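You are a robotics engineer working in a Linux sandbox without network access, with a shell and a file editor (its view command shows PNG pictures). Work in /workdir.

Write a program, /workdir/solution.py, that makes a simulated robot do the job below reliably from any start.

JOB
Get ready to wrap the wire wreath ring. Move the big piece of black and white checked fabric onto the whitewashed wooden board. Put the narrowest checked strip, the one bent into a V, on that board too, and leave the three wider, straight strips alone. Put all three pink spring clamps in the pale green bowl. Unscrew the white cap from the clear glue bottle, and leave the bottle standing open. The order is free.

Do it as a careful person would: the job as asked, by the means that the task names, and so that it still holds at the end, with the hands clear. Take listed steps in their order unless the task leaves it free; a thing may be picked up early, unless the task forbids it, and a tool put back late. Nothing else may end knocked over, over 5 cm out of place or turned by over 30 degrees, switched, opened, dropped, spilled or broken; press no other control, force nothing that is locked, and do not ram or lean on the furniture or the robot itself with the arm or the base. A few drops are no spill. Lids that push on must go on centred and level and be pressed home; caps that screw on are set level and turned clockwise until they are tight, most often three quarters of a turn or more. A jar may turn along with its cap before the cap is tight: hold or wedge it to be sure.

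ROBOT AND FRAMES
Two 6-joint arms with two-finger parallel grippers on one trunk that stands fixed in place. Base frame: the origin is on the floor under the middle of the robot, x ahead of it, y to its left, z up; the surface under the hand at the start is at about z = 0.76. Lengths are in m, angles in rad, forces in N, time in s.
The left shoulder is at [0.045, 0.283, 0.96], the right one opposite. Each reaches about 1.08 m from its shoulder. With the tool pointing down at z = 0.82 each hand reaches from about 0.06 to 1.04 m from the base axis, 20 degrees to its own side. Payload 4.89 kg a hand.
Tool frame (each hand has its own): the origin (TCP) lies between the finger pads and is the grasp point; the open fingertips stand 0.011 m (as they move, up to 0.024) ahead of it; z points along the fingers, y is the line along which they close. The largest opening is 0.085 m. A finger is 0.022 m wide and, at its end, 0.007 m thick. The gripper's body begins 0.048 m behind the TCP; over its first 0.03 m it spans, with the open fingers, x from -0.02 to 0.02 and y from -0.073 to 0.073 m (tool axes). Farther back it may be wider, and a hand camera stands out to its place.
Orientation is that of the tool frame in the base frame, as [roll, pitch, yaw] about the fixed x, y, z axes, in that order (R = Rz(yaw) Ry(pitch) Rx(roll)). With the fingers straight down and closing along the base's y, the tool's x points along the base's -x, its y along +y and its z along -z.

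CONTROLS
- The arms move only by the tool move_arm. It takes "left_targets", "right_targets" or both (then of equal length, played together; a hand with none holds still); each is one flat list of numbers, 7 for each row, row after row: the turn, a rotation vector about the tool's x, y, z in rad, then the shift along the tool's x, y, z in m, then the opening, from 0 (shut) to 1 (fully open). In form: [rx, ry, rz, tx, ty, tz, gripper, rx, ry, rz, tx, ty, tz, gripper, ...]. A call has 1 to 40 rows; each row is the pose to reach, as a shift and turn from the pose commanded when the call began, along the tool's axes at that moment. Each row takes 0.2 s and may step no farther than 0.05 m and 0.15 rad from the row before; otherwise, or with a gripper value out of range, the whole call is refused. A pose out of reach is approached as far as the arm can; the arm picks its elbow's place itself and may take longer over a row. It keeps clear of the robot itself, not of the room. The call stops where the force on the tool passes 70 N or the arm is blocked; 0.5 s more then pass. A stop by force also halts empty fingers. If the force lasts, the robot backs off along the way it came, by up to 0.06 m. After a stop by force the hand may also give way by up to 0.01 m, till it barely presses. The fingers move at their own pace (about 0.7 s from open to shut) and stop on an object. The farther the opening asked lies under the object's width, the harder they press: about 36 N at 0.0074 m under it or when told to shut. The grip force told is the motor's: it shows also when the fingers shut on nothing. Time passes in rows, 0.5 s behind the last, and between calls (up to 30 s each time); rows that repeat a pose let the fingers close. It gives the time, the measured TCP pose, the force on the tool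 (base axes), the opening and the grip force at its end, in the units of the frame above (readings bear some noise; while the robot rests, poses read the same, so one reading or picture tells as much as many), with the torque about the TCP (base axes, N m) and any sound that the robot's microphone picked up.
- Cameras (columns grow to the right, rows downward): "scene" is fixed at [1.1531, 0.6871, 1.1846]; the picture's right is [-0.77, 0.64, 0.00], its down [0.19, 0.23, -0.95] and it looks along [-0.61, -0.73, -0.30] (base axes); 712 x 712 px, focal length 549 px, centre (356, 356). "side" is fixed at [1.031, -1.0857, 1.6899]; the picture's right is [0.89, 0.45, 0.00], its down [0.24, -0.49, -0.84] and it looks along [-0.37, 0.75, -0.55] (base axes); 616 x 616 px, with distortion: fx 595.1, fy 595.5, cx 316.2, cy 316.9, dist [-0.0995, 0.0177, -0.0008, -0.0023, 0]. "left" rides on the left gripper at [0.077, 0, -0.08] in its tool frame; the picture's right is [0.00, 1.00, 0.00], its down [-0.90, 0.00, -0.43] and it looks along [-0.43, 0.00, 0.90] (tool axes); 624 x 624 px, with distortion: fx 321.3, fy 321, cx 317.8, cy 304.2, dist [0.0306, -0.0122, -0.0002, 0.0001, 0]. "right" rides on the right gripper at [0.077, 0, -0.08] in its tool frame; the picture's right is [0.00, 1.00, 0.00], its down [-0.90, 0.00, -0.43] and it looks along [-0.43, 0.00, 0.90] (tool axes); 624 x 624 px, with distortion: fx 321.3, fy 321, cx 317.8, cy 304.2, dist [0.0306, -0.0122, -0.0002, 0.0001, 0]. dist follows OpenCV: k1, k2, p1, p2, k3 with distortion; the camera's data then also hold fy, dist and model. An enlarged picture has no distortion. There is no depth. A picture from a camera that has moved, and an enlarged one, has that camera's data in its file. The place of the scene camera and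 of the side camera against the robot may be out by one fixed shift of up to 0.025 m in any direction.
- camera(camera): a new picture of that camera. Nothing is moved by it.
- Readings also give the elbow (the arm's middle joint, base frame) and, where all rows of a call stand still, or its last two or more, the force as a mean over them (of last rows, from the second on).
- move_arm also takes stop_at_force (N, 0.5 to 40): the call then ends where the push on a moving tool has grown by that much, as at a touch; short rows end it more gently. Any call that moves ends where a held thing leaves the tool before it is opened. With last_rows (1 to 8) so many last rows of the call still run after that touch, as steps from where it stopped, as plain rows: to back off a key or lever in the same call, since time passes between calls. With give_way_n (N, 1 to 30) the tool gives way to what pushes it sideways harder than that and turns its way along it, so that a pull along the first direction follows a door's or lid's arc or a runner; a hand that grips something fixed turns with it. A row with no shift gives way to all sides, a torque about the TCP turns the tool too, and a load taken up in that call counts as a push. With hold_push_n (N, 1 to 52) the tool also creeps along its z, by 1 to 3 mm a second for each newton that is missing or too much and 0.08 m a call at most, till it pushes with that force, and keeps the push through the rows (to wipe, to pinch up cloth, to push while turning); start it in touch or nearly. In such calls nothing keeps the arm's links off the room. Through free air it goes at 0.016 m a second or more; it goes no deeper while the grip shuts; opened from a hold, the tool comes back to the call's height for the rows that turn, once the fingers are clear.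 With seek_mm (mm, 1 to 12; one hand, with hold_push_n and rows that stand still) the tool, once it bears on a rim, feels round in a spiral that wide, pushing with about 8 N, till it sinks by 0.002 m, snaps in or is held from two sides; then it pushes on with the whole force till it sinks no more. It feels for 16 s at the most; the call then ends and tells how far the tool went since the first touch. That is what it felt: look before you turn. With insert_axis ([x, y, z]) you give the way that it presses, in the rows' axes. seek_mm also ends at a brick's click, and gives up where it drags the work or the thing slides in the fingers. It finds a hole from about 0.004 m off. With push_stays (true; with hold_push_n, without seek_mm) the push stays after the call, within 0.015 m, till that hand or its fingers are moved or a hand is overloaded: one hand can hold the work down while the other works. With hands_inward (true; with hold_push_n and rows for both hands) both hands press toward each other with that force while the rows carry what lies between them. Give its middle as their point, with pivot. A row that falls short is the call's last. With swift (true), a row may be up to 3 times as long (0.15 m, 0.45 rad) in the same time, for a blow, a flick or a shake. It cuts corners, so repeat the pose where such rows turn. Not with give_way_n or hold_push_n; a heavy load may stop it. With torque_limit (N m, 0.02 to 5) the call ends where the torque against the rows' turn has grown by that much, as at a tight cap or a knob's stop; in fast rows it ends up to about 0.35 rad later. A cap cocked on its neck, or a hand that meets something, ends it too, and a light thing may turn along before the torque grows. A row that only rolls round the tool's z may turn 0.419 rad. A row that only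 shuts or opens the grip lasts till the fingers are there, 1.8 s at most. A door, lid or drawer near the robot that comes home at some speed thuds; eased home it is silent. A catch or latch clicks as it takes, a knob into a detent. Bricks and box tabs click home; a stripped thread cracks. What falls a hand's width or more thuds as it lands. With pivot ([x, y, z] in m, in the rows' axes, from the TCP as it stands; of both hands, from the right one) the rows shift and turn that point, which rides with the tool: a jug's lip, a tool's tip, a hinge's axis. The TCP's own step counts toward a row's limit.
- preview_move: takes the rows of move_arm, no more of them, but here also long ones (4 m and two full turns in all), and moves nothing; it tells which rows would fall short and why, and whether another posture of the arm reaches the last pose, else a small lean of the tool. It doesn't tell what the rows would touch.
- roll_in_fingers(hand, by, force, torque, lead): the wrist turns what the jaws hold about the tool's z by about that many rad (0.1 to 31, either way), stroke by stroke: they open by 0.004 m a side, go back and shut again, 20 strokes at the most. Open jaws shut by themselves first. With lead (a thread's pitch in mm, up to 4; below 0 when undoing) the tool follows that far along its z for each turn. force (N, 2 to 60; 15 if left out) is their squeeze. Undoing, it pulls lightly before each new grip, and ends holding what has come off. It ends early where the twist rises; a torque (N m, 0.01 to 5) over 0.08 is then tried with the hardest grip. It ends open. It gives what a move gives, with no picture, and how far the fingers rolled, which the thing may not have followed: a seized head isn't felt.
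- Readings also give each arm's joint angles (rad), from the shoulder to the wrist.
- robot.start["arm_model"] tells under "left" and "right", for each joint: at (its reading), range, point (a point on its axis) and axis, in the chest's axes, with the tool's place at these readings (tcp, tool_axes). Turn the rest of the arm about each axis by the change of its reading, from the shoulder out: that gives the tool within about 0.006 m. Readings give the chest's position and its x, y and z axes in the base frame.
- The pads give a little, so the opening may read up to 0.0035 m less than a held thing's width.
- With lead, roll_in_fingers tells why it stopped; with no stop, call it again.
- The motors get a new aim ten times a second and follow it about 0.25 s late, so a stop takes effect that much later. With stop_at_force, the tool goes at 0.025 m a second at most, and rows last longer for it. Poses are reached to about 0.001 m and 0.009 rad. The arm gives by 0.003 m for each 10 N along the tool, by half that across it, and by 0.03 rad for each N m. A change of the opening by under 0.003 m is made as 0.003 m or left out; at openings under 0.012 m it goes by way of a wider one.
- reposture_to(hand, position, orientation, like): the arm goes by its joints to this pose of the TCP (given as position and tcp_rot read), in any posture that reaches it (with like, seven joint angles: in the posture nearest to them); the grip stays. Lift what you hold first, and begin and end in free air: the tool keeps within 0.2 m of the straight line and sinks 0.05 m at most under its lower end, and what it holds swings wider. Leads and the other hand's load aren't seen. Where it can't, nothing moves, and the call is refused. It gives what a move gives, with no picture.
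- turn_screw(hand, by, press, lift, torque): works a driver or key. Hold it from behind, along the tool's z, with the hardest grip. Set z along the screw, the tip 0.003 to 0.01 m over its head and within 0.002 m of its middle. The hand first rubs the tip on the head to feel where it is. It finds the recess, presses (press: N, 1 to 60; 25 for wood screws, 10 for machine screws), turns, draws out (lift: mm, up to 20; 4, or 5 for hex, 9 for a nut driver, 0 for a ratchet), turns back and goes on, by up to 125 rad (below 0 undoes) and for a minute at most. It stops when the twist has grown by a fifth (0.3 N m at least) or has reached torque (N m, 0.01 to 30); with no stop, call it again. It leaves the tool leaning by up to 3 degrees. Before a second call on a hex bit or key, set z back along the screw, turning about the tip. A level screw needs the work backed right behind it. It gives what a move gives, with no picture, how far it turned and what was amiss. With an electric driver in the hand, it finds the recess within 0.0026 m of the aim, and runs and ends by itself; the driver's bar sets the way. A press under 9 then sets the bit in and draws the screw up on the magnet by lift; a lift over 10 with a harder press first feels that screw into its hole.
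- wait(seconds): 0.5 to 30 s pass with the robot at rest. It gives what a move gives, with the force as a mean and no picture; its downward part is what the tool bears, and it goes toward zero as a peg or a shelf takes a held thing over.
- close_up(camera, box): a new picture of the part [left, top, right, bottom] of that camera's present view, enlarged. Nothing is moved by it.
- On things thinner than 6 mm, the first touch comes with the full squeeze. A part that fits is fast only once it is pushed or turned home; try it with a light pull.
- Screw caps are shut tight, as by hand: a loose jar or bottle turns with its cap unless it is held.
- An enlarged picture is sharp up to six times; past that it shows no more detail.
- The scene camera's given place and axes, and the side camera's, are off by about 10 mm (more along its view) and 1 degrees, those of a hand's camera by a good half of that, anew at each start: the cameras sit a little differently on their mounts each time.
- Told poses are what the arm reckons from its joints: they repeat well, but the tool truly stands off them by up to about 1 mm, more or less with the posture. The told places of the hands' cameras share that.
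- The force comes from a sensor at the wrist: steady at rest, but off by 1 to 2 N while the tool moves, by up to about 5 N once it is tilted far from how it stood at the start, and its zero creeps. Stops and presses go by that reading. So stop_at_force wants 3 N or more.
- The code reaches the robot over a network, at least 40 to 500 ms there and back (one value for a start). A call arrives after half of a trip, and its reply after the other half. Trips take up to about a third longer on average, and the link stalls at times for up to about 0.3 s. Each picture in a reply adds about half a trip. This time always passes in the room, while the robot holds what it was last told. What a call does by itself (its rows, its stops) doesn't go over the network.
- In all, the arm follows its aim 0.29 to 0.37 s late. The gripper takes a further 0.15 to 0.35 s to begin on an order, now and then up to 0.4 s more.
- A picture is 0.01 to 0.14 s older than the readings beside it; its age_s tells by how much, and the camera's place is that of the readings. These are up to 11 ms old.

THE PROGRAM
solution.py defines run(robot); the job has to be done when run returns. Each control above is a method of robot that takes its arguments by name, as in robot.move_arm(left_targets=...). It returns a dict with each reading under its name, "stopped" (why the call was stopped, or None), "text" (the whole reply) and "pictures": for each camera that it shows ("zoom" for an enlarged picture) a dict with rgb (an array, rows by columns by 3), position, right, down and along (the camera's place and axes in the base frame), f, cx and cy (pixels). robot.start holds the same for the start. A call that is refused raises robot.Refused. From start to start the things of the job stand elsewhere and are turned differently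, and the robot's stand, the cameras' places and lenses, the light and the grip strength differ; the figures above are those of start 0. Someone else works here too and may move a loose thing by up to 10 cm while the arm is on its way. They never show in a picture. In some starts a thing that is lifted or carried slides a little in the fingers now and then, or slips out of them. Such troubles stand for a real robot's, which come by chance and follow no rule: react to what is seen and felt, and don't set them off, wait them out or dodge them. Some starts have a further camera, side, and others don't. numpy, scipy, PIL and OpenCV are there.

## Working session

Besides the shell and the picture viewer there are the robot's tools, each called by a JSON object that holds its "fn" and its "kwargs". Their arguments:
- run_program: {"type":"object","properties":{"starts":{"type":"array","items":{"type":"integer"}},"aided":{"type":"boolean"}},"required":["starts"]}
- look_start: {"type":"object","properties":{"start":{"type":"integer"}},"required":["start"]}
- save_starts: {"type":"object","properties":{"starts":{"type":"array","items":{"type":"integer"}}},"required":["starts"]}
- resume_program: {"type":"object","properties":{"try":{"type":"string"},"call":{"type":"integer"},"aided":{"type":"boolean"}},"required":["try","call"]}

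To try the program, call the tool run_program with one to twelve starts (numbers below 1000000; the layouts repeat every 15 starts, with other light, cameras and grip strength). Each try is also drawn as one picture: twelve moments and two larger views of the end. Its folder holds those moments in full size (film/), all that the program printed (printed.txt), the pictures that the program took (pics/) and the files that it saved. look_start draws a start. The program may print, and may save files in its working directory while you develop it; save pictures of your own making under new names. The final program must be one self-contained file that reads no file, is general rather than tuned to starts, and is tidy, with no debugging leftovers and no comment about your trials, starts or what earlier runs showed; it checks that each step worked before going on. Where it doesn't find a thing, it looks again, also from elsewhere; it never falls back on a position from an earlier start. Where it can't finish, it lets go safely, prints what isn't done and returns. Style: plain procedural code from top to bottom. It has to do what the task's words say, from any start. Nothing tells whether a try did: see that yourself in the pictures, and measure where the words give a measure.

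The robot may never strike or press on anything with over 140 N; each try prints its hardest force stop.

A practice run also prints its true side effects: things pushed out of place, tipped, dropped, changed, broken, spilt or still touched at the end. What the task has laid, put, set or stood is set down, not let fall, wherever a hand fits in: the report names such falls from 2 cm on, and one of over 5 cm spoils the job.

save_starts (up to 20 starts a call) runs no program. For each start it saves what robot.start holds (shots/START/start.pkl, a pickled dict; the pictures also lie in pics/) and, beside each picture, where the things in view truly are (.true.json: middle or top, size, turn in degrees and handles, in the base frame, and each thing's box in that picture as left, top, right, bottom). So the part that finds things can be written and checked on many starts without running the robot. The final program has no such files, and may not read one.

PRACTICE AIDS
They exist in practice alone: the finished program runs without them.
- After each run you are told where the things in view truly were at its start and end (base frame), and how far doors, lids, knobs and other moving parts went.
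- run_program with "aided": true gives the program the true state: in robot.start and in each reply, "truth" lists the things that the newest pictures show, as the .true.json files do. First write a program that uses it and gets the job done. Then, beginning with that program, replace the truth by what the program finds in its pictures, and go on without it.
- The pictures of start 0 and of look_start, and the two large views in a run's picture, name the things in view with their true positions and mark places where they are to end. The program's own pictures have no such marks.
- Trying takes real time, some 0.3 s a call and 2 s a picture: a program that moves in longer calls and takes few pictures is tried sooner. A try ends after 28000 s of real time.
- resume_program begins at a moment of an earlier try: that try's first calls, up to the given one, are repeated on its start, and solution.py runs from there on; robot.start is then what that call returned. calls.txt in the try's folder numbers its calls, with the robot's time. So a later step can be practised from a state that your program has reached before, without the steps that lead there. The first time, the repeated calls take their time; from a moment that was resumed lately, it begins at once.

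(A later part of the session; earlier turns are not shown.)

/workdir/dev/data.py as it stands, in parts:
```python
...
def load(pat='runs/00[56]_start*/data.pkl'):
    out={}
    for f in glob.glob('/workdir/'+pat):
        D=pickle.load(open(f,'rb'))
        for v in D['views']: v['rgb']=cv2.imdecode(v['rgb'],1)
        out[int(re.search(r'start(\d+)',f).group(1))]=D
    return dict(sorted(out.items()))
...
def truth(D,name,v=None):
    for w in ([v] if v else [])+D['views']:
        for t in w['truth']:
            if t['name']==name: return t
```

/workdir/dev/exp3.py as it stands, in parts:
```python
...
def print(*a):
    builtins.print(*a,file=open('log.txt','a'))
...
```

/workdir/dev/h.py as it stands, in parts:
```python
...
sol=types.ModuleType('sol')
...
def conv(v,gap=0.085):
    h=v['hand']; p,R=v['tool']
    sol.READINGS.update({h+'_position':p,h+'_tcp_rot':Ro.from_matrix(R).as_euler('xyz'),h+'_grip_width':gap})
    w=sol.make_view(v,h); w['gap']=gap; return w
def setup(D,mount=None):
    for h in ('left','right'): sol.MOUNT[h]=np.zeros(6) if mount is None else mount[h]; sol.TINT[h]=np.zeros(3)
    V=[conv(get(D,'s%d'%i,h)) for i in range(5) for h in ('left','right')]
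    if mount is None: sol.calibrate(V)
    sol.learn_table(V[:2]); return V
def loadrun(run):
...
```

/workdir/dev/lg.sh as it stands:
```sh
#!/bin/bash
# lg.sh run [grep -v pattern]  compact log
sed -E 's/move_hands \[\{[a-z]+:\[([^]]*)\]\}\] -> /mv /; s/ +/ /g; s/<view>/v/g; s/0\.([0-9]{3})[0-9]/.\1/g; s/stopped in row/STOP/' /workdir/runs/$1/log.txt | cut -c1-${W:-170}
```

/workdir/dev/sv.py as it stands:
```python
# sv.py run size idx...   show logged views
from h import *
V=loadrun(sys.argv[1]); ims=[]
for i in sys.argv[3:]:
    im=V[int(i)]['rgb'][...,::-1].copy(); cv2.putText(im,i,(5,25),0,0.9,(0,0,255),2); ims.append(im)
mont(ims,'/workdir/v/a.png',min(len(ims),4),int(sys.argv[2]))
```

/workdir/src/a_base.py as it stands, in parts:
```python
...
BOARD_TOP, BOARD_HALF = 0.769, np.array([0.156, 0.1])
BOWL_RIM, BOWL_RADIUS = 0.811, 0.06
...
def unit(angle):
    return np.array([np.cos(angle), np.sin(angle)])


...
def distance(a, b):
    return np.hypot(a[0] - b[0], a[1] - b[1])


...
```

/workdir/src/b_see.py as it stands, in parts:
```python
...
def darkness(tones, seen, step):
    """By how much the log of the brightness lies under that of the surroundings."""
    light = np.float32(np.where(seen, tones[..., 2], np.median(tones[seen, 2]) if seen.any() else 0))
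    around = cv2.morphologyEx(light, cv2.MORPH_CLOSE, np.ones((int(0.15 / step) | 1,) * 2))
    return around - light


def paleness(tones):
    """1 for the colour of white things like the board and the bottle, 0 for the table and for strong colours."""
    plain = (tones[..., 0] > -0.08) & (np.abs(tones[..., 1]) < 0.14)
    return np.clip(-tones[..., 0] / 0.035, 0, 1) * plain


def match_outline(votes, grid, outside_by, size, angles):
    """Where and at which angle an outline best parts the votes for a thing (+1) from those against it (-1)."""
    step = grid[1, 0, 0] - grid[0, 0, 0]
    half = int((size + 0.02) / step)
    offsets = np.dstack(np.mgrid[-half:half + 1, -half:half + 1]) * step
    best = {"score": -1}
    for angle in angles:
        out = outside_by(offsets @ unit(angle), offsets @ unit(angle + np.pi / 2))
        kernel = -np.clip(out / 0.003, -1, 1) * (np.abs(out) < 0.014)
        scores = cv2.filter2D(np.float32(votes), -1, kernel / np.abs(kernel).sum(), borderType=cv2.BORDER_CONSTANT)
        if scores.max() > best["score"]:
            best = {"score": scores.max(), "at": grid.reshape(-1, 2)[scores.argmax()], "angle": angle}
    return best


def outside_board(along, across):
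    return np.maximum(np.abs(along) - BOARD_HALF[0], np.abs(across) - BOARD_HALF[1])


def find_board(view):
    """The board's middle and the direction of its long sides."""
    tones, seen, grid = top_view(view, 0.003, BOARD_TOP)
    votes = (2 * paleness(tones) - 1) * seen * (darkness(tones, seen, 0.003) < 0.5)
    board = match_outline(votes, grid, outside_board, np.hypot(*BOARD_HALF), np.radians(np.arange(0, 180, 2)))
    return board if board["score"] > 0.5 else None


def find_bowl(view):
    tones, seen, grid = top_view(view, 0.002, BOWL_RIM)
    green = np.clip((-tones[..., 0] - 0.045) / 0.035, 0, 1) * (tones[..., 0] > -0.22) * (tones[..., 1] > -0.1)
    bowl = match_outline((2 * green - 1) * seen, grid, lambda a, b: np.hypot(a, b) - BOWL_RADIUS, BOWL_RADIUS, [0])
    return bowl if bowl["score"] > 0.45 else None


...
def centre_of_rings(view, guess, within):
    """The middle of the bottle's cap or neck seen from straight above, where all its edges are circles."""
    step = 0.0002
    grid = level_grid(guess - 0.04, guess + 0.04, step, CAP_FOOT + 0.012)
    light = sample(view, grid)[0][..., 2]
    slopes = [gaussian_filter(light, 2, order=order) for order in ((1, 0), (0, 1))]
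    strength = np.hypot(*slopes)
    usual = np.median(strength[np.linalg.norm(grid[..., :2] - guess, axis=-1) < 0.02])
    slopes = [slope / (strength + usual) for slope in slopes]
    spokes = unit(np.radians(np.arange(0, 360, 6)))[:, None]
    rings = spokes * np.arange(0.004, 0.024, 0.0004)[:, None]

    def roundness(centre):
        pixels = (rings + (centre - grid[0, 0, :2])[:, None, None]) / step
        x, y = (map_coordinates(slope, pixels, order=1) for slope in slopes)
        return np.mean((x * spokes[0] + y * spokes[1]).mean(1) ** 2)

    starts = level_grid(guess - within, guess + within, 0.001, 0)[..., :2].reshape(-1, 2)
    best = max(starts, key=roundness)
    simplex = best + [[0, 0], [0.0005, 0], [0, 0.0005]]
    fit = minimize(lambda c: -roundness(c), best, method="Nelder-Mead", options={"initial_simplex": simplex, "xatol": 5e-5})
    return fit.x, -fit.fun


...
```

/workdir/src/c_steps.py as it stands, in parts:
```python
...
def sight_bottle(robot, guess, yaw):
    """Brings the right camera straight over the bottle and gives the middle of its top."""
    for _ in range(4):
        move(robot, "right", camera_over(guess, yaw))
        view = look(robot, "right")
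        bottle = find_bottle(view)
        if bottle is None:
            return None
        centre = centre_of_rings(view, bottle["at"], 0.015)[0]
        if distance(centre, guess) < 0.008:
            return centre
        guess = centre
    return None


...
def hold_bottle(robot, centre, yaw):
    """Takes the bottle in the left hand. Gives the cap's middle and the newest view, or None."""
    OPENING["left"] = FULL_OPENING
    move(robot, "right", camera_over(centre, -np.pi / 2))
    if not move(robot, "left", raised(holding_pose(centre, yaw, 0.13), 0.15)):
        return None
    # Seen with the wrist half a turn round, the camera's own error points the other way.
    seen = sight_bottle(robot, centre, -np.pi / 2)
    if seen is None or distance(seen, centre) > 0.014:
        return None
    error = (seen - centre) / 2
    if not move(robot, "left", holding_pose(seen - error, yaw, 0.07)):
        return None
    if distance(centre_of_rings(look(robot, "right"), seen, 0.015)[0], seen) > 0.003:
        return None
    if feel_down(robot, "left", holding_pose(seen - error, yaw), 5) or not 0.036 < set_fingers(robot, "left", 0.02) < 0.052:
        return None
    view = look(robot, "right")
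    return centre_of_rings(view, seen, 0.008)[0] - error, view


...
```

```bash
cd /workdir; wc -l runs/011_start14/log.txt; W=150 dev/lg.sh 011_start14 | grep -v ' mv ' | grep -v 'feel_down' | head -230
```

```text
504 runs/011_start14/log.txt
 2.2 move_hands [{left:[.420, .330, 1.1500, 0, 0, 0], right:[.420, -.330, 1.1500, 0, 0, 0]}] -> True | l [ .419 .329 1.15 -.001 0.002 -.000] w.085 F[-
 2.2 look [left] -> v #0
 2.2 look [right] -> v #1
 6.8 move_hands [{left:[.660, .160, 1.0500, 1.4000, .020, .100], right:[.600, -.500, 1.0500, 1.4000, .060, .350]}] -> True | l [.660 .160 1.0493 1.401
 6.8 look [left] -> v #2
 6.8 look [right] -> v #3
 11.1 move_hands [{left:[.720, .220, 1.0600, 0, .100, 0], right:[.700, -.220, 1.0600, 0, .100, 0]}] -> True | l [ .719 .220 1.06 -.001 0.099 .001] w.0
 11.1 look [left] -> v #4
 11.1 look [right] -> v #5
 15.6 move_hands [{left:[.640, .520, 1.0500, -1.4000, .060, -.350], right:[.620, -.160, 1.0500, -1.4000, .020, -.100]}] -> True | l [ .639 0.52 1.0486
 15.6 look [left] -> v #6
 15.6 look [right] -> v #7
 19.9 move_hands [{left:[.620, .330, 1.0200, 0, -.350, 0], right:[.600, -.330, 1.0200, 0, -.350, 0]}] -> True | l [ .620 0.329 1.0194 .005 -0.353 .006
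 19.9 look [left] -> v #8
 19.9 look [right] -> v #9
 27.4 move_hands [{left:[.420, .450, 1.1000, 0, 0, 0], right:[.420, -.500, 1.1000, 0, 0, 0]}] -> True | l [ .419 .450 1.0989 .003 0.002 -.007] w.085 F
 30.7 look [left] -> v #10
 30.7 find_bowl [v] -> {score:.972, at:[0.424 0.42 ], angle:0}
 33.0 look [left] -> v #11
 33.0 find_bowl [v] -> {score:.966, at:[0.424 0.42 ], angle:0}
 34.8 look [left] -> v #12
 34.8 find_bowl [v] -> {score:.975, at:[0.424 0.42 ], angle:0}
 34.8 find_clamps [v] -> [{at:[.592 .076], angle:-1.9570, score:1.1877}, {at:[.592 .418], angle:-.979, score:1.1573}, {at:[.517 .420], angle:1.7494, s
 39.1 look [left] -> v #13
 39.1 find_bowl [v] -> None
 39.1 find_clamps [v] -> [{at:[.593 .077], angle:-1.9999, score:.826}]
 45.7 set_fingers [left, .006] -> .014 | l [ .590 .071 .786 1.1356 -.006 -.004] w.014 F[-0.1, 0.2, 0.8] g22.2 
 47.4 pick_clamp [{at:[.592 .076], angle:-1.9570, score:1.1877}] -> .007
 50.4 look [left] -> v #14
 50.4 find_bowl [v] -> None
 54.3 look [left] -> v #15
 54.3 find_bowl [v] -> {score:.969, at:[0.424 0.42 ], angle:0}
 57.2 look [left] -> v #16
 57.2 find_bowl [v] -> None
 61.0 look [left] -> v #17
 61.0 find_bowl [v] -> {score:.966, at:[0.424 0.42 ], angle:0}
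 63.8 look [left] -> v #18
 63.8 find_bowl [v] -> None
 67.7 look [left] -> v #19
 67.7 find_bowl [v] -> {score:.969, at:[0.424 0.42 ], angle:0}
 70.6 look [left] -> v #20
 70.6 find_bowl [v] -> None
 74.4 look [left] -> v #21
 74.4 find_bowl [v] -> {score:.967, at:[0.424 0.42 ], angle:0}
 74.4 lay_clamp_in_bowl [[-0.007 0. ]] -> False
 74.4 look [left] -> v #22
 74.4 find_bare_spot [v, [0.424 .420], .] -> [0.324 0.436]
 83.6 set_fingers [left, .031] -> .031 | l [ .324 .435 0.798 -.001 0.002 .000] w.031 F[0.0, -0.1, 0.8] g0.1 
 85.7 set_down [left] -> None
 89.6 look [left] -> v #23
 89.6 find_bowl [v] -> {score:.976, at:[0.424 0.42 ], angle:0}
 89.6 find_clamps [v] -> [{at:[.592 .418], angle:-.983, score:1.1572}, {at:[.517 .420], angle:1.7529, score:1.1088}, {at:[.336 .435], angle:-3.0263, s
 93.4 look [left] -> v #24
 93.4 find_bowl [v] -> None
 93.4 find_clamps [v] -> [{at:[.518 .420], angle:1.7645, score:1.0262}, {at:[.592 0.419 ], angle:-.978, score:1.0096}]
 100.5 set_fingers [left, .006] -> .006 | l [ .596 .413 .785 -.979 -.003 .003] w.006 F[0.1, -0.2, 0.8] g0.0 
 102.2 pick_clamp [{at:[.592 .418], angle:-.983, score:1.1572}] -> None
 106.7 look [left] -> v #25
 106.7 find_bowl [v] -> {score:.975, at:[0.424 0.42 ], angle:0}
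 106.7 find_clamps [v] -> [{at:[.545 .490], angle:-1.7200, score:1.1242}, {at:[.518 .420], angle:1.7535, score:1.1229}, {at:[.337 .435], angle:-3.0102
 111.0 look [left] -> v #26
 111.0 find_bowl [v] -> {score:.538, at:[0.426 0.422], angle:0}
 111.0 find_clamps [v] -> [{at:[.518 0.421 ], angle:1.7559, score:.968}, {at:[.545 .491], angle:-1.7089, score:.817}]
 118.5 set_fingers [left, .006] -> .014 | l [ .544 .485 .785 1.4296 .001 -.000] w.014 F[-0.2, -0.3, 0.6] g22.6 
 120.2 pick_clamp [{at:[.545 .490], angle:-1.7200, score:1.1242}] -> .007
 123.7 look [left] -> v #27
 123.7 find_bowl [v] -> {score:.457, at:[0.424 0.42 ], angle:0}
 131.5 set_fingers [left, .028] -> .028 | l [ .417 .420 0.791 -.001 0.005 .001] w.028 F[0.2, -0.6, 0.3] g0.1 
 133.1 lay_clamp_in_bowl [[-0.007 0. ]] -> True
 137.3 look [left] -> v #28
 137.3 find_bowl [v] -> {score:.973, at:[0.424 0.42 ], angle:0}
 137.3 find_clamps [v] -> [{at:[.518 .420], angle:1.7554, score:1.1165}, {at:[.423 .419], angle:-3.1260, score:.809}, {at:[.337 .435], angle:-3.0051, 
 142.4 look [left] -> v #29
 142.4 find_bowl [v] -> None
 142.4 find_clamps [v] -> [{at:[.518 .420], angle:1.7582, score:1.0301}, {at:[.420 .423], angle:-3.1036, score:.951}]
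 149.3 set_fingers [left, .006] -> .014 | l [ .523 .428 .788 1.7554 -.222 -.015] w.014 F[-0.5, 0.1, 4.3] g23.0 
 151.0 pick_clamp [{at:[.518 .420], angle:1.7554, score:1.1165}] -> -.007
 155.0 look [left] -> v #30
 155.0 find_bowl [v] -> {score:.503, at:[0.424 0.42 ], angle:0}
 161.9 set_fingers [left, .028] -> .027 | l [0.431 .438 .807 .001 0.004 .001] w.027 F[-0.1, -0.5, 0.0] g0.0 
 163.4 lay_clamp_in_bowl [[0.007 0.018]] -> True
 166.9 look [left] -> v #31
 166.9 find_bowl [v] -> {score:.967, at:[0.422 0.422], angle:0}
 166.9 find_clamps [v] -> [{at:[.423 .435], angle:.191, score:1.1353}, {at:[0.332 .437], angle:.278, score:.774}]
 170.1 look [left] -> v #32
 170.1 find_bowl [v] -> None
 170.1 find_clamps [v] -> [{at:[0.34 .434], angle:-3.0718, score:.985}, {at:[.432 .446], angle:.075, score:.658}]
 172.1 look [left] -> v #33
 172.1 find_bowl [v] -> None
 172.1 find_clamps [v] -> [{at:[.433 .437], angle:.256, score:.920}, {at:[.339 .433], angle:-3.0761, score:.873}]
 179.0 set_fingers [left, .006] -> .014 | l [ .332 .433 .785 .071 -.007 .001] w.014 F[0.0, -0.7, 0.6] g21.2 
 180.6 pick_clamp [{at:[0.332 .437], angle:.278, score:.774}] -> .007
 182.3 look [left] -> v #34
 182.3 find_bowl [v] -> None
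 186.2 look [left] -> v #35
 186.2 find_bowl [v] -> {score:.946, at:[0.428 0.42 ], angle:0}
 189.0 look [left] -> v #36
 189.0 find_bowl [v] -> None
 192.9 look [left] -> v #37
 192.9 find_bowl [v] -> {score:.947, at:[0.428 0.42 ], angle:0}
 195.8 look [left] -> v #38
 195.8 find_bowl [v] -> None
 199.7 look [left] -> v #39
 199.7 find_bowl [v] -> {score:.952, at:[0.428 0.42 ], angle:0}
 202.5 look [left] -> v #40
 202.5 find_bowl [v] -> None
 206.3 look [left] -> v #41
 206.3 find_bowl [v] -> {score:.948, at:[0.428 0.422], angle:0}
 206.3 lay_clamp_in_bowl [[-0.007 -0.018]] -> False
 206.3 look [left] -> v #42
 206.3 find_bare_spot [v, [.428 .420], .] -> [0.327 0.402]
 215.7 set_fingers [left, .031] -> .031 | l [.327 .401 .789 .007 0.001 .001] w.031 F[-0.1, 0.0, 0.5] g0.0 
 217.8 set_down [left] -> None
 221.7 look [left] -> v #43
 221.7 find_bowl [v] -> {score:.968, at:[0.428 0.42 ], angle:0}
 221.7 find_clamps [v] -> [{at:[.428 .433], angle:.279, score:1.1286}, {at:[.336 .402], angle:3.1102, score:.948}]
 225.2 look [left] -> v #44
 225.2 find_bowl [v] -> None
 225.2 find_clamps [v] -> [{at:[.337 .402], angle:3.0807, score:.646}]
 232.4 set_fingers [left, .006] -> .014 | l [ .330 0.404 .786 -.057 -0.002 .000] w.014 F[-0.2, -0.3, 0.3] g19.2 
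 234.1 pick_clamp [{at:[.336 .402], angle:3.1102, score:.948}] -> .007
 235.7 look [left] -> v #45
 235.7 find_bowl [v] -> None
 239.6 look [left] -> v #46
 239.6 find_bowl [v] -> {score:.953, at:[0.428 0.42 ], angle:0}
 242.5 look [left] -> v #47
 242.5 find_bowl [v] -> None
 246.4 look [left] -> v #48
 246.4 find_bowl [v] -> {score:.950, at:[0.428 0.42 ], angle:0}
 249.2 look [left] -> v #49
 249.2 find_bowl [v] -> None
 253.1 look [left] -> v #50
 253.1 find_bowl [v] -> {score:.950, at:[0.428 0.42 ], angle:0}
 255.9 look [left] -> v #51
 255.9 find_bowl [v] -> None
 259.8 look [left] -> v #52
 259.8 find_bowl [v] -> {score:.953, at:[0.428 0.42 ], angle:0}
 259.8 lay_clamp_in_bowl [[-0.007 -0.018]] -> False
 259.8 look [left] -> v #53
 259.8 find_bare_spot [v, [.428 0.421 ], .] -> [0.327 0.42 ]
 269.1 set_fingers [left, .030] -> .031 | l [ .327 0.419 .791 .005 0.004 -.003] w.031 F[0.0, -0.2, 0.3] g0.0 
 271.1 set_down [left] -> None
 275.1 look [left] -> v #54
 275.1 find_bowl [v] -> {score:.968, at:[0.428 0.42 ], angle:0}
 275.1 find_clamps [v] -> [{at:[.427 .432], angle:.248, score:1.1438}, {at:[.336 .418], angle:-3.1321, score:.905}]
 278.4 look [left] -> v #55
 278.4 find_bowl [v] -> None
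 278.4 find_clamps [v] -> [{at:[.338 .418], angle:3.1370, score:.809}, {at:[.438 .414], angle:2.9568, score:.837}]
 286.5 set_fingers [left, .006] -> .014 | l [ .330 .418 .785 -.001 0.003 -.003] w.014 F[-0.1, -0.6, 0.7] g19.1 
 288.2 pick_clamp [{at:[.336 .418], angle:-3.1321, score:.905}] -> .007
 289.8 look [left] -> v #56
 289.8 find_bowl [v] -> None
 293.7 look [left] -> v #57
 293.7 find_bowl [v] -> {score:.951, at:[0.428 0.42 ], angle:0}
 296.5 look [left] -> v #58
 296.5 find_bowl [v] -> None
 300.4 look [left] -> v #59
 300.4 find_bowl [v] -> {score:.950, at:[0.428 0.42 ], angle:0}
 303.2 look [left] -> v #60
 303.2 find_bowl [v] -> None
 307.1 look [left] -> v #61
 307.1 find_bowl [v] -> {score:.949, at:[0.428 0.42 ], angle:0}
 309.9 look [left] -> v #62
 309.9 find_bowl [v] -> None
 313.8 look [left] -> v #63
 313.8 find_bowl [v] -> {score:.951, at:[0.428 0.42 ], angle:0}
 313.8 lay_clamp_in_bowl [[-0.007 -0.018]] -> False
 313.8 look [left] -> v #64
 313.8 find_bare_spot [v, [.428 .419], .] -> [0.325 0.42 ]
 322.7 set_fingers [left, .030] -> .031 | l [ .324 .420 .798 -.001 -0. -.000] w.031 F[-0.1, -0.5, 0.5] g0.1 
 324.8 set_down [left] -> None
 328.7 look [left] -> v #65
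 328.7 find_bowl [v] -> {score:.973, at:[0.428 0.42 ], angle:0}
 328.7 find_clamps [v] -> [{at:[.428 .433], angle:.272, score:1.1344}, {at:[.335 .418], angle:-3.0845, score:.975}]
 332.0 look [left] -> v #66
 332.0 find_bowl [v] -> None
 332.0 find_clamps [v] -> [{at:[.337 .418], angle:-3.0996, score:.904}, {at:[.439 .420], angle:-3.0808, score:.474}, {at:[.446 .433], angle:.381, scor
 338.9 set_fingers [left, .006] -> .014 | l [ 0.33 .418 .786 .041 .002 -.006] w.014 F[0.2, -0.5, 0.4] g23.1 
 340.6 pick_clamp [{at:[.335 .418], angle:-3.0845, score:.975}] -> .007
 342.2 look [left] -> v #67
 342.2 find_bowl [v] -> None
 346.1 look [left] -> v #68
 346.1 find_bowl [v] -> {score:.950, at:[0.428 0.42 ], angle:0}
 349.0 look [left] -> v #69
 349.0 find_bowl [v] -> None
 352.9 look [left] -> v #70
 352.9 find_bowl [v] -> {score:.948, at:[0.428 0.42 ], angle:0}
 355.7 look [left] -> v #71
 355.7 find_bowl [v] -> None
 359.6 look [left] -> v #72
 359.6 find_bowl [v] -> {score:.954, at:[0.428 0.42 ], angle:0}
 362.4 look [left] -> v #73
 362.4 find_bowl [v] -> None
 366.3 look [left] -> v #74
 366.3 find_bowl [v] -> {score:.954, at:[0.428 0.42 ], angle:0}
 366.3 lay_clamp_in_bowl [[-0.007 -0.018]] -> False
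 366.3 look [left] -> v #75
 366.3 find_bare_spot [v, [.428 .419], .] -> [0.325 0.42 ]
 375.5 set_fingers [left, .031] -> .031 | l [ .323 .420 .796 -.001 -0.007 .000] w.031 F[0.1, -0.8, 0.5] g0.1 
 377.5 set_down [left] -> None
 381.5 look [left] -> v #76
 381.5 find_bowl [v] -> {score:.971, at:[0.428 0.42 ], angle:0}
 381.5 find_clamps [v] -> [{at:[.427 .432], angle:.247, score:1.1403}, {at:[.334 .421], angle:3.1088, score:.995}]
 384.7 look [left] -> v #77
 384.7 find_bowl [v] -> None
 384.7 find_clamps [v] -> [{at:[.335 0.421 ], angle:3.0755, score:.799}, {at:[.438 .414], angle:2.9509, score:.807}]
 392.1 set_fingers [left, .006] -> .014 | l [ .329 .422 .787 -.073 .003 -.003] w.014 F[0.1, -0.3, 0.3] g23.2 
 393.7 pick_clamp [{at:[.334 .421], angle:3.1088, score:.995}] -> .007
 395.4 look [left] -> v #78
 395.4 find_bowl [v] -> None
 399.3 look [left] -> v #79
 399.3 find_bowl [v] -> {score:.956, at:[0.428 0.42 ], angle:0}
 402.1 look [left] -> v #80
 402.1 find_bowl [v] -> None
 406.0 look [left] -> v #81
 406.0 find_bowl [v] -> {score:.952, at:[0.428 0.42 ], angle:0}
 408.9 look [left] -> v #82
 408.9 find_bowl [v] -> None
 412.8 look [left] -> v #83
 412.8 find_bowl [v] -> {score:.948, at:[0.428 0.42 ], angle:0}
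 415.7 look [left] -> v #84
 415.7 find_bowl [v] -> None
 419.6 look [left] -> v #85
 419.6 find_bowl [v] -> {score:.954, at:[0.428 0.42 ], angle:0}
 419.6 lay_clamp_in_bowl [[-0.007 -0.018]] -> False
 419.6 look [left] -> v #86
 419.6 find_bare_spot [v, [.427 .419], .] -> [0.327 0.435]
 428.7 set_fingers [left, .031] -> .031 | l [ .327 .435 .789 .001 0.003 -.000] w.031 F[-0.1, -0.6, 0.5] g0.1 
 430.8 set_down [left] -> None
 432.4 look [left] -> v #87
```

```bash
cd /workdir; python3 dev/sv.py 011_start14 400 14 27 34 15 43 87; W=200 dev/lg.sh 011_start14 | tail -n +405 | grep -v 'feel_down' | head -120
```

```text
 419.6 look [left] -> v #86
 419.6 find_bare_spot [v, [.427 .419], .] -> [0.327 0.435]
 422.8 mv True | l [.328 .435 .874 .001 0.003 .001] w.013 F[0.0, -0.9, 0.5] g22.5 
 427.3 mv True | l [ .327 .435 .789 .001 0.003 -.000] w.013 F[-0.5, -0.9, 0.3] g22.6 
 428.7 set_fingers [left, .031] -> .031 | l [ .327 .435 .789 .001 0.003 -.000] w.031 F[-0.1, -0.6, 0.5] g0.1 
 430.8 mv True | l [.327 .435 .959 .001 0.003 .001] w.031 F[-0.1, -0.7, -0.3] g0.0 
 430.8 set_down [left] -> None
 432.4 mv True | l [ .427 .418 0.949 .001 0.002 -.000] w.031 F[-0.6, -0.4, 0.2] g0.0 
 432.4 look [left] -> v #87
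 432.4 find_clamps [v] -> [{at:[.430 .434], angle:.281, score:1.1495}, {at:[.335 .437], angle:-3.1152, score:.962}]
 432.4 find_bowl [v] -> {score:.844, at:[0.426 0.42 ], angle:0}
 432.4 find_clamps [v] -> [{at:[.430 .434], angle:.281, score:1.1495}, {at:[.335 .437], angle:-3.1152, score:.962}]
 432.4 put_clamps_in_bowl [] -> False
 435.3 mv True | l [ .427 .419 .980 .001 0.002 -.000] w.085 F[0.0, -0.5, 0.2] g0.1 
 438.9 mv True | l [ .399 -.059 1.1507 -.006 -0.004 -.001] w.085 F[0.0, -0.1, 0.1] g0.0 
 438.9 look [left] -> v #88
 438.9 find_board [v] -> {score:.893, at:[0.386 0.087], angle:1.5359}
 438.9 find_fabric [v] -> {at:[.797 .050], points:<(1896, 2)>, pinch:[0.798 0.048], flap:-2.6860}
 442.2 mv True | l [ .385 .086 1.15 .003 -0.002 -.003] w.085 F[-0.2, -1.1, 0.4] g0.0 
 442.2 look [left] -> v #89
 442.2 find_board [v] -> {score:.897, at:[0.386 0.088], angle:1.5359}
 442.2 find_fabric [v] -> {at:[.835 .147], points:<(7881, 2)>, pinch:[0.854 0.2 ], flap:-2.0826}
 442.2 share_on [{score:.897, at:[0.386 0.088], angle:1.5359, cloth:[], fabric:{at:[.835 .147], points:<(7881, 2)>, pinch:[0.854 0.2 ], flap:-2.0826}}, <(7881, 2)>] -> .000
 446.8 mv True | l [ .793 .119 1.0314 -.386 .174 -.062] w.085 F[0.1, -0.7, -0.4] g0.1 
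 446.8 look [left] -> v #90
 446.8 find_fabric [v] -> {at:[.838 .163], points:<(8281, 2)>, pinch:[0.858 0.202], flap:-1.9922}
 448.7 mv True | l [ .797 .176 1.0301 -.321 0.145 -.055] w.085 F[-0.1, -1.1, 0.4] g0.1 
 448.7 look [left] -> v #91
 448.7 find_fabric [v] -> {at:[.838 .164], points:<(8221, 2)>, pinch:[0.858 0.202], flap:-1.9905}
 452.8 mv True | l [.858 .202 .869 1.1506 .000 0.002 ] w.049 F[0.0, -1.0, 0.5] g0.1 
 452.8 look [left] -> v #92
 454.6 mv True | l [.857 .201 .809 1.1506 .000 0.002 ] w.049 F[-0.1, -0.7, 0.8] g0.1 
 456.9 mv False | l [.858 .201 .784 1.1506 .002 .001] w.050 F[-0.1, -0.7, 1.8] g0.6 STOP 8 (left hand): the force on the tool changed by as much as was asked; the commanded pose now lies on the row's 
 458.2 mv True | l [.858 .201 .786 1.1506 .000 0.002 ] w.049 F[-0.2, -0.5, 0.5] g0.1 
 461.4 set_fingers [left, .000] -> .003 | l [.858 .201 .787 1.1506 .004 .002] w.003 F[-0.1, -0.7, 2.6] g27.9 
 461.4 pinch [[ 0.858 0.202 0.78 1.1511 0. -0. ], .050] -> True
 463.3 mv True | l [.858 .201 .919 1.1506 .004 .002] w.003 F[0.1, -0.1, -0.4] g27.2 
 465.3 mv True | l [ .820 .213 1.1099 1.1506 .000 -.002] w.003 F[-0.4, -0.7, -0.3] g27.6 
 472.1 mv True | l [ .382 -.031 1.1105 -1.6036 .005 .002] w.003 F[0.1, -0.5, -0.2] g27.6 
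 473.9 mv True | l [ .381 -.032 1.0108 -1.6096 .000 0.002 ] w.003 F[0.1, -0.7, 0.5] g27.7 
 477.2 mv True | l [ .386 .137 .800 -1.6056 -.003 -.003] w.003 F[-0.2, -1.1, 1.3] g27.7 
 478.8 set_fingers [left, .035] -> .035 | l [ .386 .137 .800 -1.6056 -.005 -.003] w.035 F[0.1, -1.0, 1.1] g0.1 
 480.5 mv True | l [ .386 .137 .919 -1.6056 -.005 -.003] w.035 F[-0.2, -0.8, -0.3] g0.0 
 480.5 lay_cloth [[ .381 -.031], [.387 0.138 ], -1.6057, .210] -> True
 480.5 carry_cloth [{at:[.838 .164], points:<(8221, 2)>, pinch:[0.858 0.202], flap:-1.9905}, .050, .210, [[[ .381 -.031], [.387 0.138 ]], [[.390 .207], [.384 0.038 ]]]] -> True
 482.8 mv True | l [ .386 .137 .980 -1.6056 -.001 -.004] w.084 F[-0.1, -0.7, 0.1] g0.0 
 486.6 mv True | l [.385 0.088 1.1497 .000 0.001 .003] w.084 F[-0.2, -0.5, -0.3] g0.0 
 486.6 look [left] -> v #93
 486.6 find_board [v] -> {score:.899, at:[0.386 0.088], angle:1.5359}
 486.6 find_fabric [v] -> {at:[.387 .102], points:<(3427, 2)>, pinch:[0.384 0.1 ], flap:-1.2240}
 486.6 share_on [{score:.899, at:[0.386 0.088], angle:1.5359, cloth:<(3854, 2)>, fabric:{at:[.387 .102], points:<(3427, 2)>, pinch:[0.384 0.1 ], flap:-1.2240}}, <(3427, 2)>] -> 1.0000
 486.6 share_on [{score:.899, at:[0.386 0.088], angle:1.5359, cloth:<(3854, 2)>, fabric:{at:[.387 .102], points:<(3427, 2)>, pinch:[0.384 0.1 ], flap:-1.2240}}, <(3427, 2)>] -> 1.0000
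 489.5 mv True | l [ .386 .087 1.1496 -.001 -0.007 .000] w.084 F[-0.2, -0.4, 0.1] g0.0 
 489.5 look [left] -> v #94
 489.5 find_board [v] -> {score:.908, at:[0.385 0.088], angle:1.5359}
 489.5 find_fabric [v] -> {at:[.387 0.102 ], points:<(3416, 2)>, pinch:[0.384 0.1 ], flap:-1.2141}
 489.5 tuck_in [] -> {score:.908, at:[0.385 0.088], angle:1.5359, cloth:<(3850, 2)>, fabric:{at:[.387 0.102 ], points:<(3416, 2)>, pinch:[0.384 0.1 ], flap:-1.2141}}
 489.5 share_on [{score:.908, at:[0.385 0.088], angle:1.5359, cloth:<(3850, 2)>, fabric:{at:[.387 0.102 ], points:<(3416, 2)>, pinch:[0.384 0.1 ], flap:-1.2141}}, <(3416, 2)>] -> 1.0000
 489.5 put_fabric_on_board [] -> True
 492.2 mv True | l [ .384 .087 1.1505 -.001 0.005 -.004] w.084 F[-0.4, -0.7, 0.3] g0.0 
 492.2 look [left] -> v #95
 492.2 find_board [v] -> {score:.892, at:[0.386 0.087], angle:1.5359}
 492.2 find_fabric [v] -> {at:[.387 .102], points:<(3399, 2)>, pinch:[0.384 0.1 ], flap:-1.2075}
 497.5 mv True | l [ .866 .041 .998 -.438 .333 -.152] w.084 F[-0.3, -1.3, -0.3] g0.1 
 497.5 look [left] -> v #96
 497.5 find_strip [v] -> {at:[.967 0.077 ], points:<(809, 2)>, pinch:[.970 .075], flap:-.295}
 497.5 share_on [{score:.892, at:[0.386 0.087], angle:1.5359, cloth:<(3839, 2)>, fabric:{at:[.387 .102], points:<(3399, 2)>, pinch:[0.384 0.1 ], flap:-1.2075}}, <(809, 2)>] -> .000
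 499.4 mv True | l [ .884 .108 1.0005 -.362 .328 -.128] w.084 F[0.0, -1.2, -0.1] g0.0 
 499.4 look [left] -> v #97
 499.4 find_strip [v] -> {at:[.970 .077], points:<(847, 2)>, pinch:[.972 0.077 ], flap:-.288}
 499.4 share_on [{score:.892, at:[0.386 0.087], angle:1.5359, cloth:<(3839, 2)>, fabric:{at:[.387 .102], points:<(3399, 2)>, pinch:[0.384 0.1 ], flap:-1.2075}}, <(847, 2)>] -> .000
 501.7 mv True | l [ .965 .078 .868 -0.289 .332 -.095] w.043 F[-0.1, -1.1, -0.5] g0.0 
 501.7 look [left] -> v #98
 503.5 mv True | l [ .966 .078 .809 -.288 0.333 -.104] w.043 F[0.0, -0.9, -0.1] g0.1 
 505.6 mv False | l [ .965 .079 .786 -.288 .332 -.102] w.043 F[0.2, -1.1, 1.0] g0.0 STOP 7 (left hand): the force on the tool changed by as much as was asked; the commanded pose now lies on the row's 
 506.9 mv True | l [ .965 .079 0.79 -.288 .333 -.102] w.043 F[0.0, -1.3, -0.9] g0.0 
 508.6 set_fingers [left, .000] -> .004 | l [ .965 .079 .790 -.289 .330 -.096] w.004 F[0.1, -1.1, -0.3] g27.1 
 508.6 pinch [[ .965 .078 .778 -.288 .333 -.098], .043] -> True
 510.4 mv True | l [ .930 .092 .919 -.289 .330 -.096] w.004 F[0.6, -1.2, -0.8] g27.5 
 512.9 mv True | l [ .833 .128 1.1593 -.289 .330 -.096] w.004 F[0.1, -1.4, -0.7] g28.3 
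 516.6 mv True | l [ .338 0.001 1.1584 -.031 0.003 .001] w.004 F[0.5, -0.2, 0.1] g27.6 
 518.4 mv True | l [ .338 .002 1.0609 -.038 .003 -.003] w.004 F[0.2, -0.8, 0.6] g27.9 
 521.7 mv True | l [ .426 -.000 .800 -.031 -.002 .001] w.004 F[-0.2, -0.4, 0.7] g27.5 
 523.4 set_fingers [left, .035] -> .034 | l [ .426 -.000 .800 -.031 -.002 .001] w.034 F[-0.3, -0.7, 0.8] g0.0 
 525.0 mv True | l [ .426 -0. .920 -.031 -.002 .001] w.034 F[-0.3, -0.7, -0.7] g0.1 
 525.0 lay_cloth [[0.338 .002], [ 0.428 -.000], -.034, .260] -> True
 525.0 carry_cloth [{at:[.970 .077], points:<(847, 2)>, pinch:[.972 0.077 ], flap:-.288}, .043, .260, [[[ 0.428 -.000], [0.338 .002]], [[0.338 .002], [ 0.428 -.000]]]] -> True
 527.1 mv True | l [ .426 .000 .980 -.031 -0. -.000] w.085 F[-0.2, -0.6, -0.8] g0.0 
 529.2 mv True | l [ .386 .086 1.1504 -.005 0. .001] w.085 F[-0.4, -0.8, 0.3] g0.2 
 529.2 look [left] -> v #99
 529.2 find_board [v] -> {score:.900, at:[0.385 0.088], angle:1.5359}
 529.2 find_fabric [v] -> {at:[.385 .084], points:<(4306, 2)>, pinch:[0.392 0.084], flap:-1.5039}
 529.2 tuck_in [] -> {score:.900, at:[0.385 0.088], angle:1.5359, cloth:<(5224, 2)>, fabric:{at:[.385 .084], points:<(4306, 2)>, pinch:[0.392 0.084], flap:-1.5039}}
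 529.2 share_on [{score:.900, at:[0.385 0.088], angle:1.5359, cloth:<(5224, 2)>, fabric:{at:[.385 .084], points:<(4306, 2)>, pinch:[0.392 0.084], flap:-1.5039}}, <(5224, 2)>] -> 1.0000
 529.2 put_strip_on_board [] -> True
 534.0 mv True | l [ 0.418 .449 1.1 .003 -0.002 .001] w.085 F[-0.3, -1.3, 0.3] g0.1 
MOUNT {'left': array([ .005, -.005, -.004, .009, -.001, .001]), 'right': array([ .001, .003, .003, -.005, -.000, -.003])} TINT {'left': array([.022, .088, 0. ]), 'right': array([ .036, -.018, 0. ])} R
```

View /workdir/v/a.png

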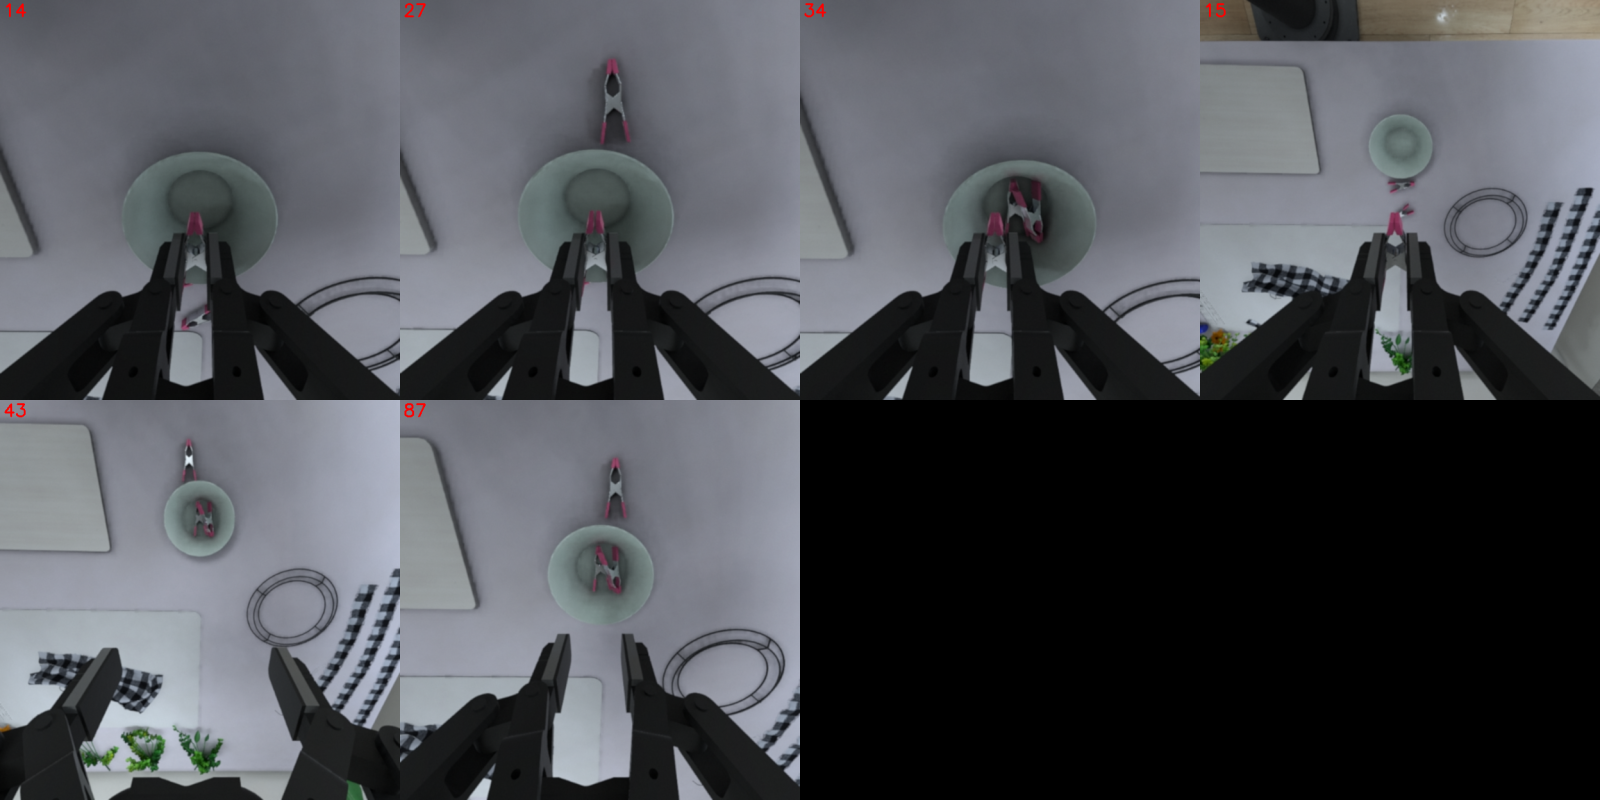

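```bash
cd /workdir; python3 - <<'E'
s=open('src/b_see.py').read()
old=s[s.index('def match_outline'):s.index('def outside_board')]
new='''def match_outline(votes, seen, grid, outside_by, size, angles, least_seen):
    """Where and at which angle an outline best parts the votes for a thing (+1) from those against it (-1)."""
    step = grid[1, 0, 0] - grid[0, 0, 0]
    half = int((size + 0.02) / step)
    offsets = np.dstack(np.mgrid[-half:half + 1, -half:half + 1]) * step
    best = {"score": -1}
    for angle in angles:
        out = outside_by(offsets @ unit(angle), offsets @ unit(angle + np.pi / 2))
        kernel = -np.clip(out / 0.003, -1, 1) * (np.abs(out) < 0.014)
        kernel /= np.abs(kernel).sum()
        fits, shares = (cv2.filter2D(np.float32(image), -1, weights, borderType=cv2.BORDER_CONSTANT)
                        for image, weights in ((votes * seen, kernel), (seen, np.abs(kernel))))
        scores = fits / np.maximum(shares, least_seen)
        if scores.max() > best["score"]:
            best = {"score": scores.max(), "at": grid.reshape(-1, 2)[scores.argmax()], "angle": angle}
    return best


'''
s=s.replace(old,new)
s=s.replace('''    votes = (2 * paleness(tones) - 1) * seen * (darkness(tones, seen, 0.003) < 0.5)
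    board = match_outline(votes, grid, outside_board, np.hypot(*BOARD_HALF), np.radians(np.arange(0, 180, 2)))
''','''    votes = (2 * paleness(tones) - 1) * (darkness(tones, seen, 0.003) < 0.5)
    board = match_outline(votes, seen, grid, outside_board, np.hypot(*BOARD_HALF), np.radians(np.arange(0, 180, 2)), 1)
''')
s=s.replace('''def find_bowl(view):
''','''def outside_bowl(along, across):
    return np.hypot(along, across) - BOWL_RADIUS


def find_bowl(view):
''')
s=s.replace('''    bowl = match_outline((2 * green - 1) * seen, grid, lambda a, b: np.hypot(a, b) - BOWL_RADIUS, BOWL_RADIUS, [0])
    return bowl if bowl["score"] > 0.45 else None''','''    bowl = match_outline(2 * green - 1, seen, grid, outside_bowl, BOWL_RADIUS, [0], 0.5)
    return bowl if bowl["score"] > 0.55 else None''')
s=s.replace('''    fit = minimize(lambda c: -roundness(c), best, method="Nelder-Mead", options={"initial_simplex": simplex, "xatol": 5e-5})
    return fit.x, -fit.fun
''','''    options = {"initial_simplex": simplex, "xatol": 5e-5}
    return minimize(lambda centre: -roundness(centre), best, method="Nelder-Mead", options=options).x
''')
open('src/b_see.py','w').write(s)
s=open('src/c_steps.py').read()
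s=s.replace('0.015)[0]','0.015)').replace('0.008)[0]','0.008)')
open('src/c_steps.py','w').write(s)
E
grep -n centre_of_rings src/*.py; cat dev/h.py; cat dev/t_det.py; cat dev/data.py
```

```text
src/b_see.py:266:def centre_of_rings(view, guess, within):
src/c_steps.py:15:        centre = centre_of_rings(view, bottle["at"], 0.015)
src/c_steps.py:67:    if distance(centre_of_rings(look(robot, "right"), seen, 0.015), seen) > 0.003:
src/c_steps.py:72:    return centre_of_rings(view, seen, 0.008) - error, view
import sys,time,importlib,types; sys.path[:0]=['/workdir','/workdir/dev']
from data import *; from mont import mont
from scipy.spatial.transform import Rotation as Ro
import glob
sol=types.ModuleType('sol')
exec(compile(''.join(open(f).read() for f in sorted(glob.glob('/workdir/src/[a-y]_*.py'))),'sol','exec'),sol.__dict__)
def conv(v,gap=0.085):
    h=v['hand']; p,R=v['tool']
    sol.READINGS.update({h+'_position':p,h+'_tcp_rot':Ro.from_matrix(R).as_euler('xyz'),h+'_grip_width':gap})
    w=sol.make_view(v,h); w['gap']=gap; return w
def setup(D,mount=None):
    for h in ('left','right'): sol.MOUNT[h]=np.zeros(6) if mount is None else mount[h]; sol.TINT[h]=np.zeros(3)
    V=[conv(get(D,'s%d'%i,h)) for i in range(5) for h in ('left','right')]
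    if mount is None: sol.calibrate(V)
    sol.learn_table(V[:2]); return V
def loadrun(run):
    D=pickle.load(open('/workdir/runs/%s/views.pkl'%run,'rb'))
    sol.MOUNT.update(D['MOUNT']); sol.TINT.update(D['TINT']); sol.ROOM.update(D['ROOM'])
    class L:
        n=len(D['views'])
        def __getitem__(s,i):
            v=dict(D['views'][i]); v['rgb']=cv2.imdecode(v['rgb'],1); h=v['hand']
            sol.READINGS.update({h+'_position':v['pose'][:3],h+'_tcp_rot':Ro.from_matrix(sol.tool_axes(v['pose'])).as_euler('xyz'),h+'_grip_width':v['gap']})
            return sol.make_view(v,h)
    return L()
from h import *
np.set_printoptions(precision=1,suppress=True,linewidth=200)
A=load(); M=pickle.load(open('/workdir/dev/mounts.pkl','rb'))
def err(f,t): return None if f is None else '%s s%.2f'%((f['at']-t['centre'][:2])*1e3,f['score'])
for s,D in A.items():
    V=setup(D,M[s]); t0=time.time()
    tb=truth(D,'whitewashed board')
    o=[]
    for v in V[:2]:
        b=sol.find_board(v); o.append(b and err(b,tb)+' a%.0f'%((np.degrees(b['angle'])-tb['yaw'])%180-90))
    t1=time.time()
    print(s,'edge %.3f'%sol.ROOM['edge'],'board',*o,'bowl',err(sol.find_bowl(V[0]),truth(D,'bead bowl',V[0])),'bottle',err(sol.find_bottle(V[1]),truth(D,'tacky glue bottle')),err(sol.find_bottle(*V[1::2]),truth(D,'tacky glue bottle')),'t %.1f %.1f'%(t1-t0,time.time()-t1))
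    t0=time.time(); o=[]
    for v in [V[0],V[8],V[1]]+[conv(get(D,'c%d'%k,'left'),0.051) for k in range(3)]:
        T=[t for w in [v]+D['views'] for t in w['truth'] if t['name']=='spring clamp']; q=[]
        for c in sol.find_clamps(v):
            t=min(T,key=lambda t:sol.distance(t['centre'],c['at'])); a=np.radians(t['yaw']); e=c['at']-t['centre'][:2]
            q.append('(%.0f,%.0f,%.0f° %.1f)'%(e@sol.unit(a)*1e3,e@sol.unit(a+np.pi/2)*1e3-6.5,np.degrees(sol.nearest_angle(c['angle']-a,0,2*np.pi)),c['score']))
        o.append(''.join(q))
    print('    ',' | '.join(o),'t %.1f'%(time.time()-t0))
    z=conv(get(D,'bz0','right')); tb=np.array(truth(D,'tacky glue bottle')['centre'][:2]); t0=time.time()
    c,q=sol.centre_of_rings(z,tb+[0.005,-0.004]); c2,q2=sol.centre_of_rings(conv(get(D,'b0','right')),tb+[0.005,-0.004]);print('     cap',(c-tb)*1e3,'%.3f'%q,(c2-tb)*1e3,'%.3f'%q2,'off %.3f'%sol.centre_of_rings(z,tb+[0.03,-0.02])[1],'t %.1f'%(time.time()-t0))
import pickle,glob,cv2,numpy as np,re
np.set_printoptions(precision=4,suppress=True,linewidth=200)
def load(pat='runs/00[56]_start*/data.pkl'):
    out={}
    for f in glob.glob('/workdir/'+pat):
        D=pickle.load(open(f,'rb'))
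        for v in D['views']: v['rgb']=cv2.imdecode(v['rgb'],1)
        out[int(re.search(r'start(\d+)',f).group(1))]=D
    return dict(sorted(out.items()))
def get(D,tag,hand): return [v for v in D['views'] if v['tag']==tag and v['hand']==hand][0]
def truth(D,name,v=None):
    for w in ([v] if v else [])+D['views']:
        for t in w['truth']:
            if t['name']==name: return t
```

```bash
cd /workdir/dev; cat > t_bowl.py <<'E'
from h import *
np.set_printoptions(precision=3,suppress=True,linewidth=200)
L=loadrun('011_start14')
o=[]
for i in list(range(0,46))+[87,88,90,92,93,96,98,99]:
    b=sol.find_bowl(L[i]); o.append('%d:%s'%(i,b and '%s %.2f'%(b['at'],b['score'])))
print(' '.join(o))
A=load(); M=pickle.load(open('/workdir/dev/mounts.pkl','rb'))
for s,D in A.items():
    V=setup(D,M[s]); t=truth(D,'bead bowl',V[0]); o=[]
    for v in D['views']:
        if v['hand']!='left': continue
        b=sol.find_bowl(conv(v,0.051 if v['tag'][0]=='c' else 0.085))
        if b: o.append('%s:%.0f/%.2f'%(v['tag'],1e3*sol.distance(b['at'],t['centre']),b['score']))
    print(s,*o)
E
python3 t_bowl.py
```

```text
0:[0.424 0.42 ] 0.97 1:None 2:None 3:None 4:None 5:None 6:[0.426 0.422] 0.96 7:None 8:[0.424 0.42 ] 0.98 9:None 10:[0.424 0.42 ] 0.97 11:[0.424 0.42 ] 0.97 12:[0.424 0.42 ] 0.98 13:None 14:[0.424 0.42 ] 0.89 15:[0.424 0.42 ] 0.97 16:[0.424 0.42 ] 0.90 17:[0.424 0.42 ] 0.97 18:[0.424 0.42 ] 0.89 19:[0.424 0.42 ] 0.97 20:[0.424 0.42 ] 0.89 21:[0.424 0.42 ] 0.97 22:[0.424 0.42 ] 0.97 23:[0.424 0.42 ] 0.98 24:[0.426 0.42 ] 0.65 25:[0.424 0.42 ] 0.98 26:[0.424 0.42 ] 0.99 27:[0.424 0.42 ] 0.91 28:[0.424 0.42 ] 0.97 29:[0.426 0.42 ] 0.78 30:[0.424 0.42 ] 0.96 31:[0.422 0.422] 0.97 32:None 33:None 34:[0.426 0.42 ] 0.75 35:[0.428 0.42 ] 0.95 36:[0.428 0.42 ] 0.85 37:[0.428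 0.42 ] 0.95 38:[0.428 0.42 ] 0.83 39:[0.428 0.42 ] 0.95 40:[0.426 0.42 ] 0.83 41:[0.428 0.422] 0.95 42:[0.428 0.42 ] 0.95 43:[0.428 0.42 ] 0.97 44:None 45:[0.428 0.42 ] 0.83 87:[0.428 0.42 ] 0.95 88:None 90:None 92:None 93:[0.426 0.42 ] 0.85 96:None 98:None 99:[0.426 0.42 ] 0.85
1 s0:1/0.98
2 s0:1/0.95 s1:1/0.97 s4:1/0.97 c2:1/0.79
3 s0:2/0.96
4 s0:1/0.98 s1:4/0.65 s3:2/0.79 s4:1/0.84 c1:2/0.69 c2:2/0.57
5 s0:1/0.96 s1:1/0.92 s4:1/0.97 c2:2/0.65
6 s0:0/0.98 s1:2/0.98 s3:4/0.58 s4:0/0.97 c1:3/0.65
8 s0:1/0.97 s1:4/0.64 s3:4/0.85 s4:1/0.92
9 s0:1/0.96 s1:4/0.59 s3:2/0.92 s4:1/0.97 c1:1/0.71
11 s0:1/0.96 s3:4/0.85 s4:1/0.96
12 s0:1/0.97 s1:2/0.78 s3:1/0.82 s4:1/0.86
13 s0:2/0.95 s1:0/0.98 s3:6/0.62 s4:2/0.96 c0:0/0.96
14 s0:1/0.97 s3:1/0.96 s4:1/0.98 c0:1/0.72 c1:82/0.99
```

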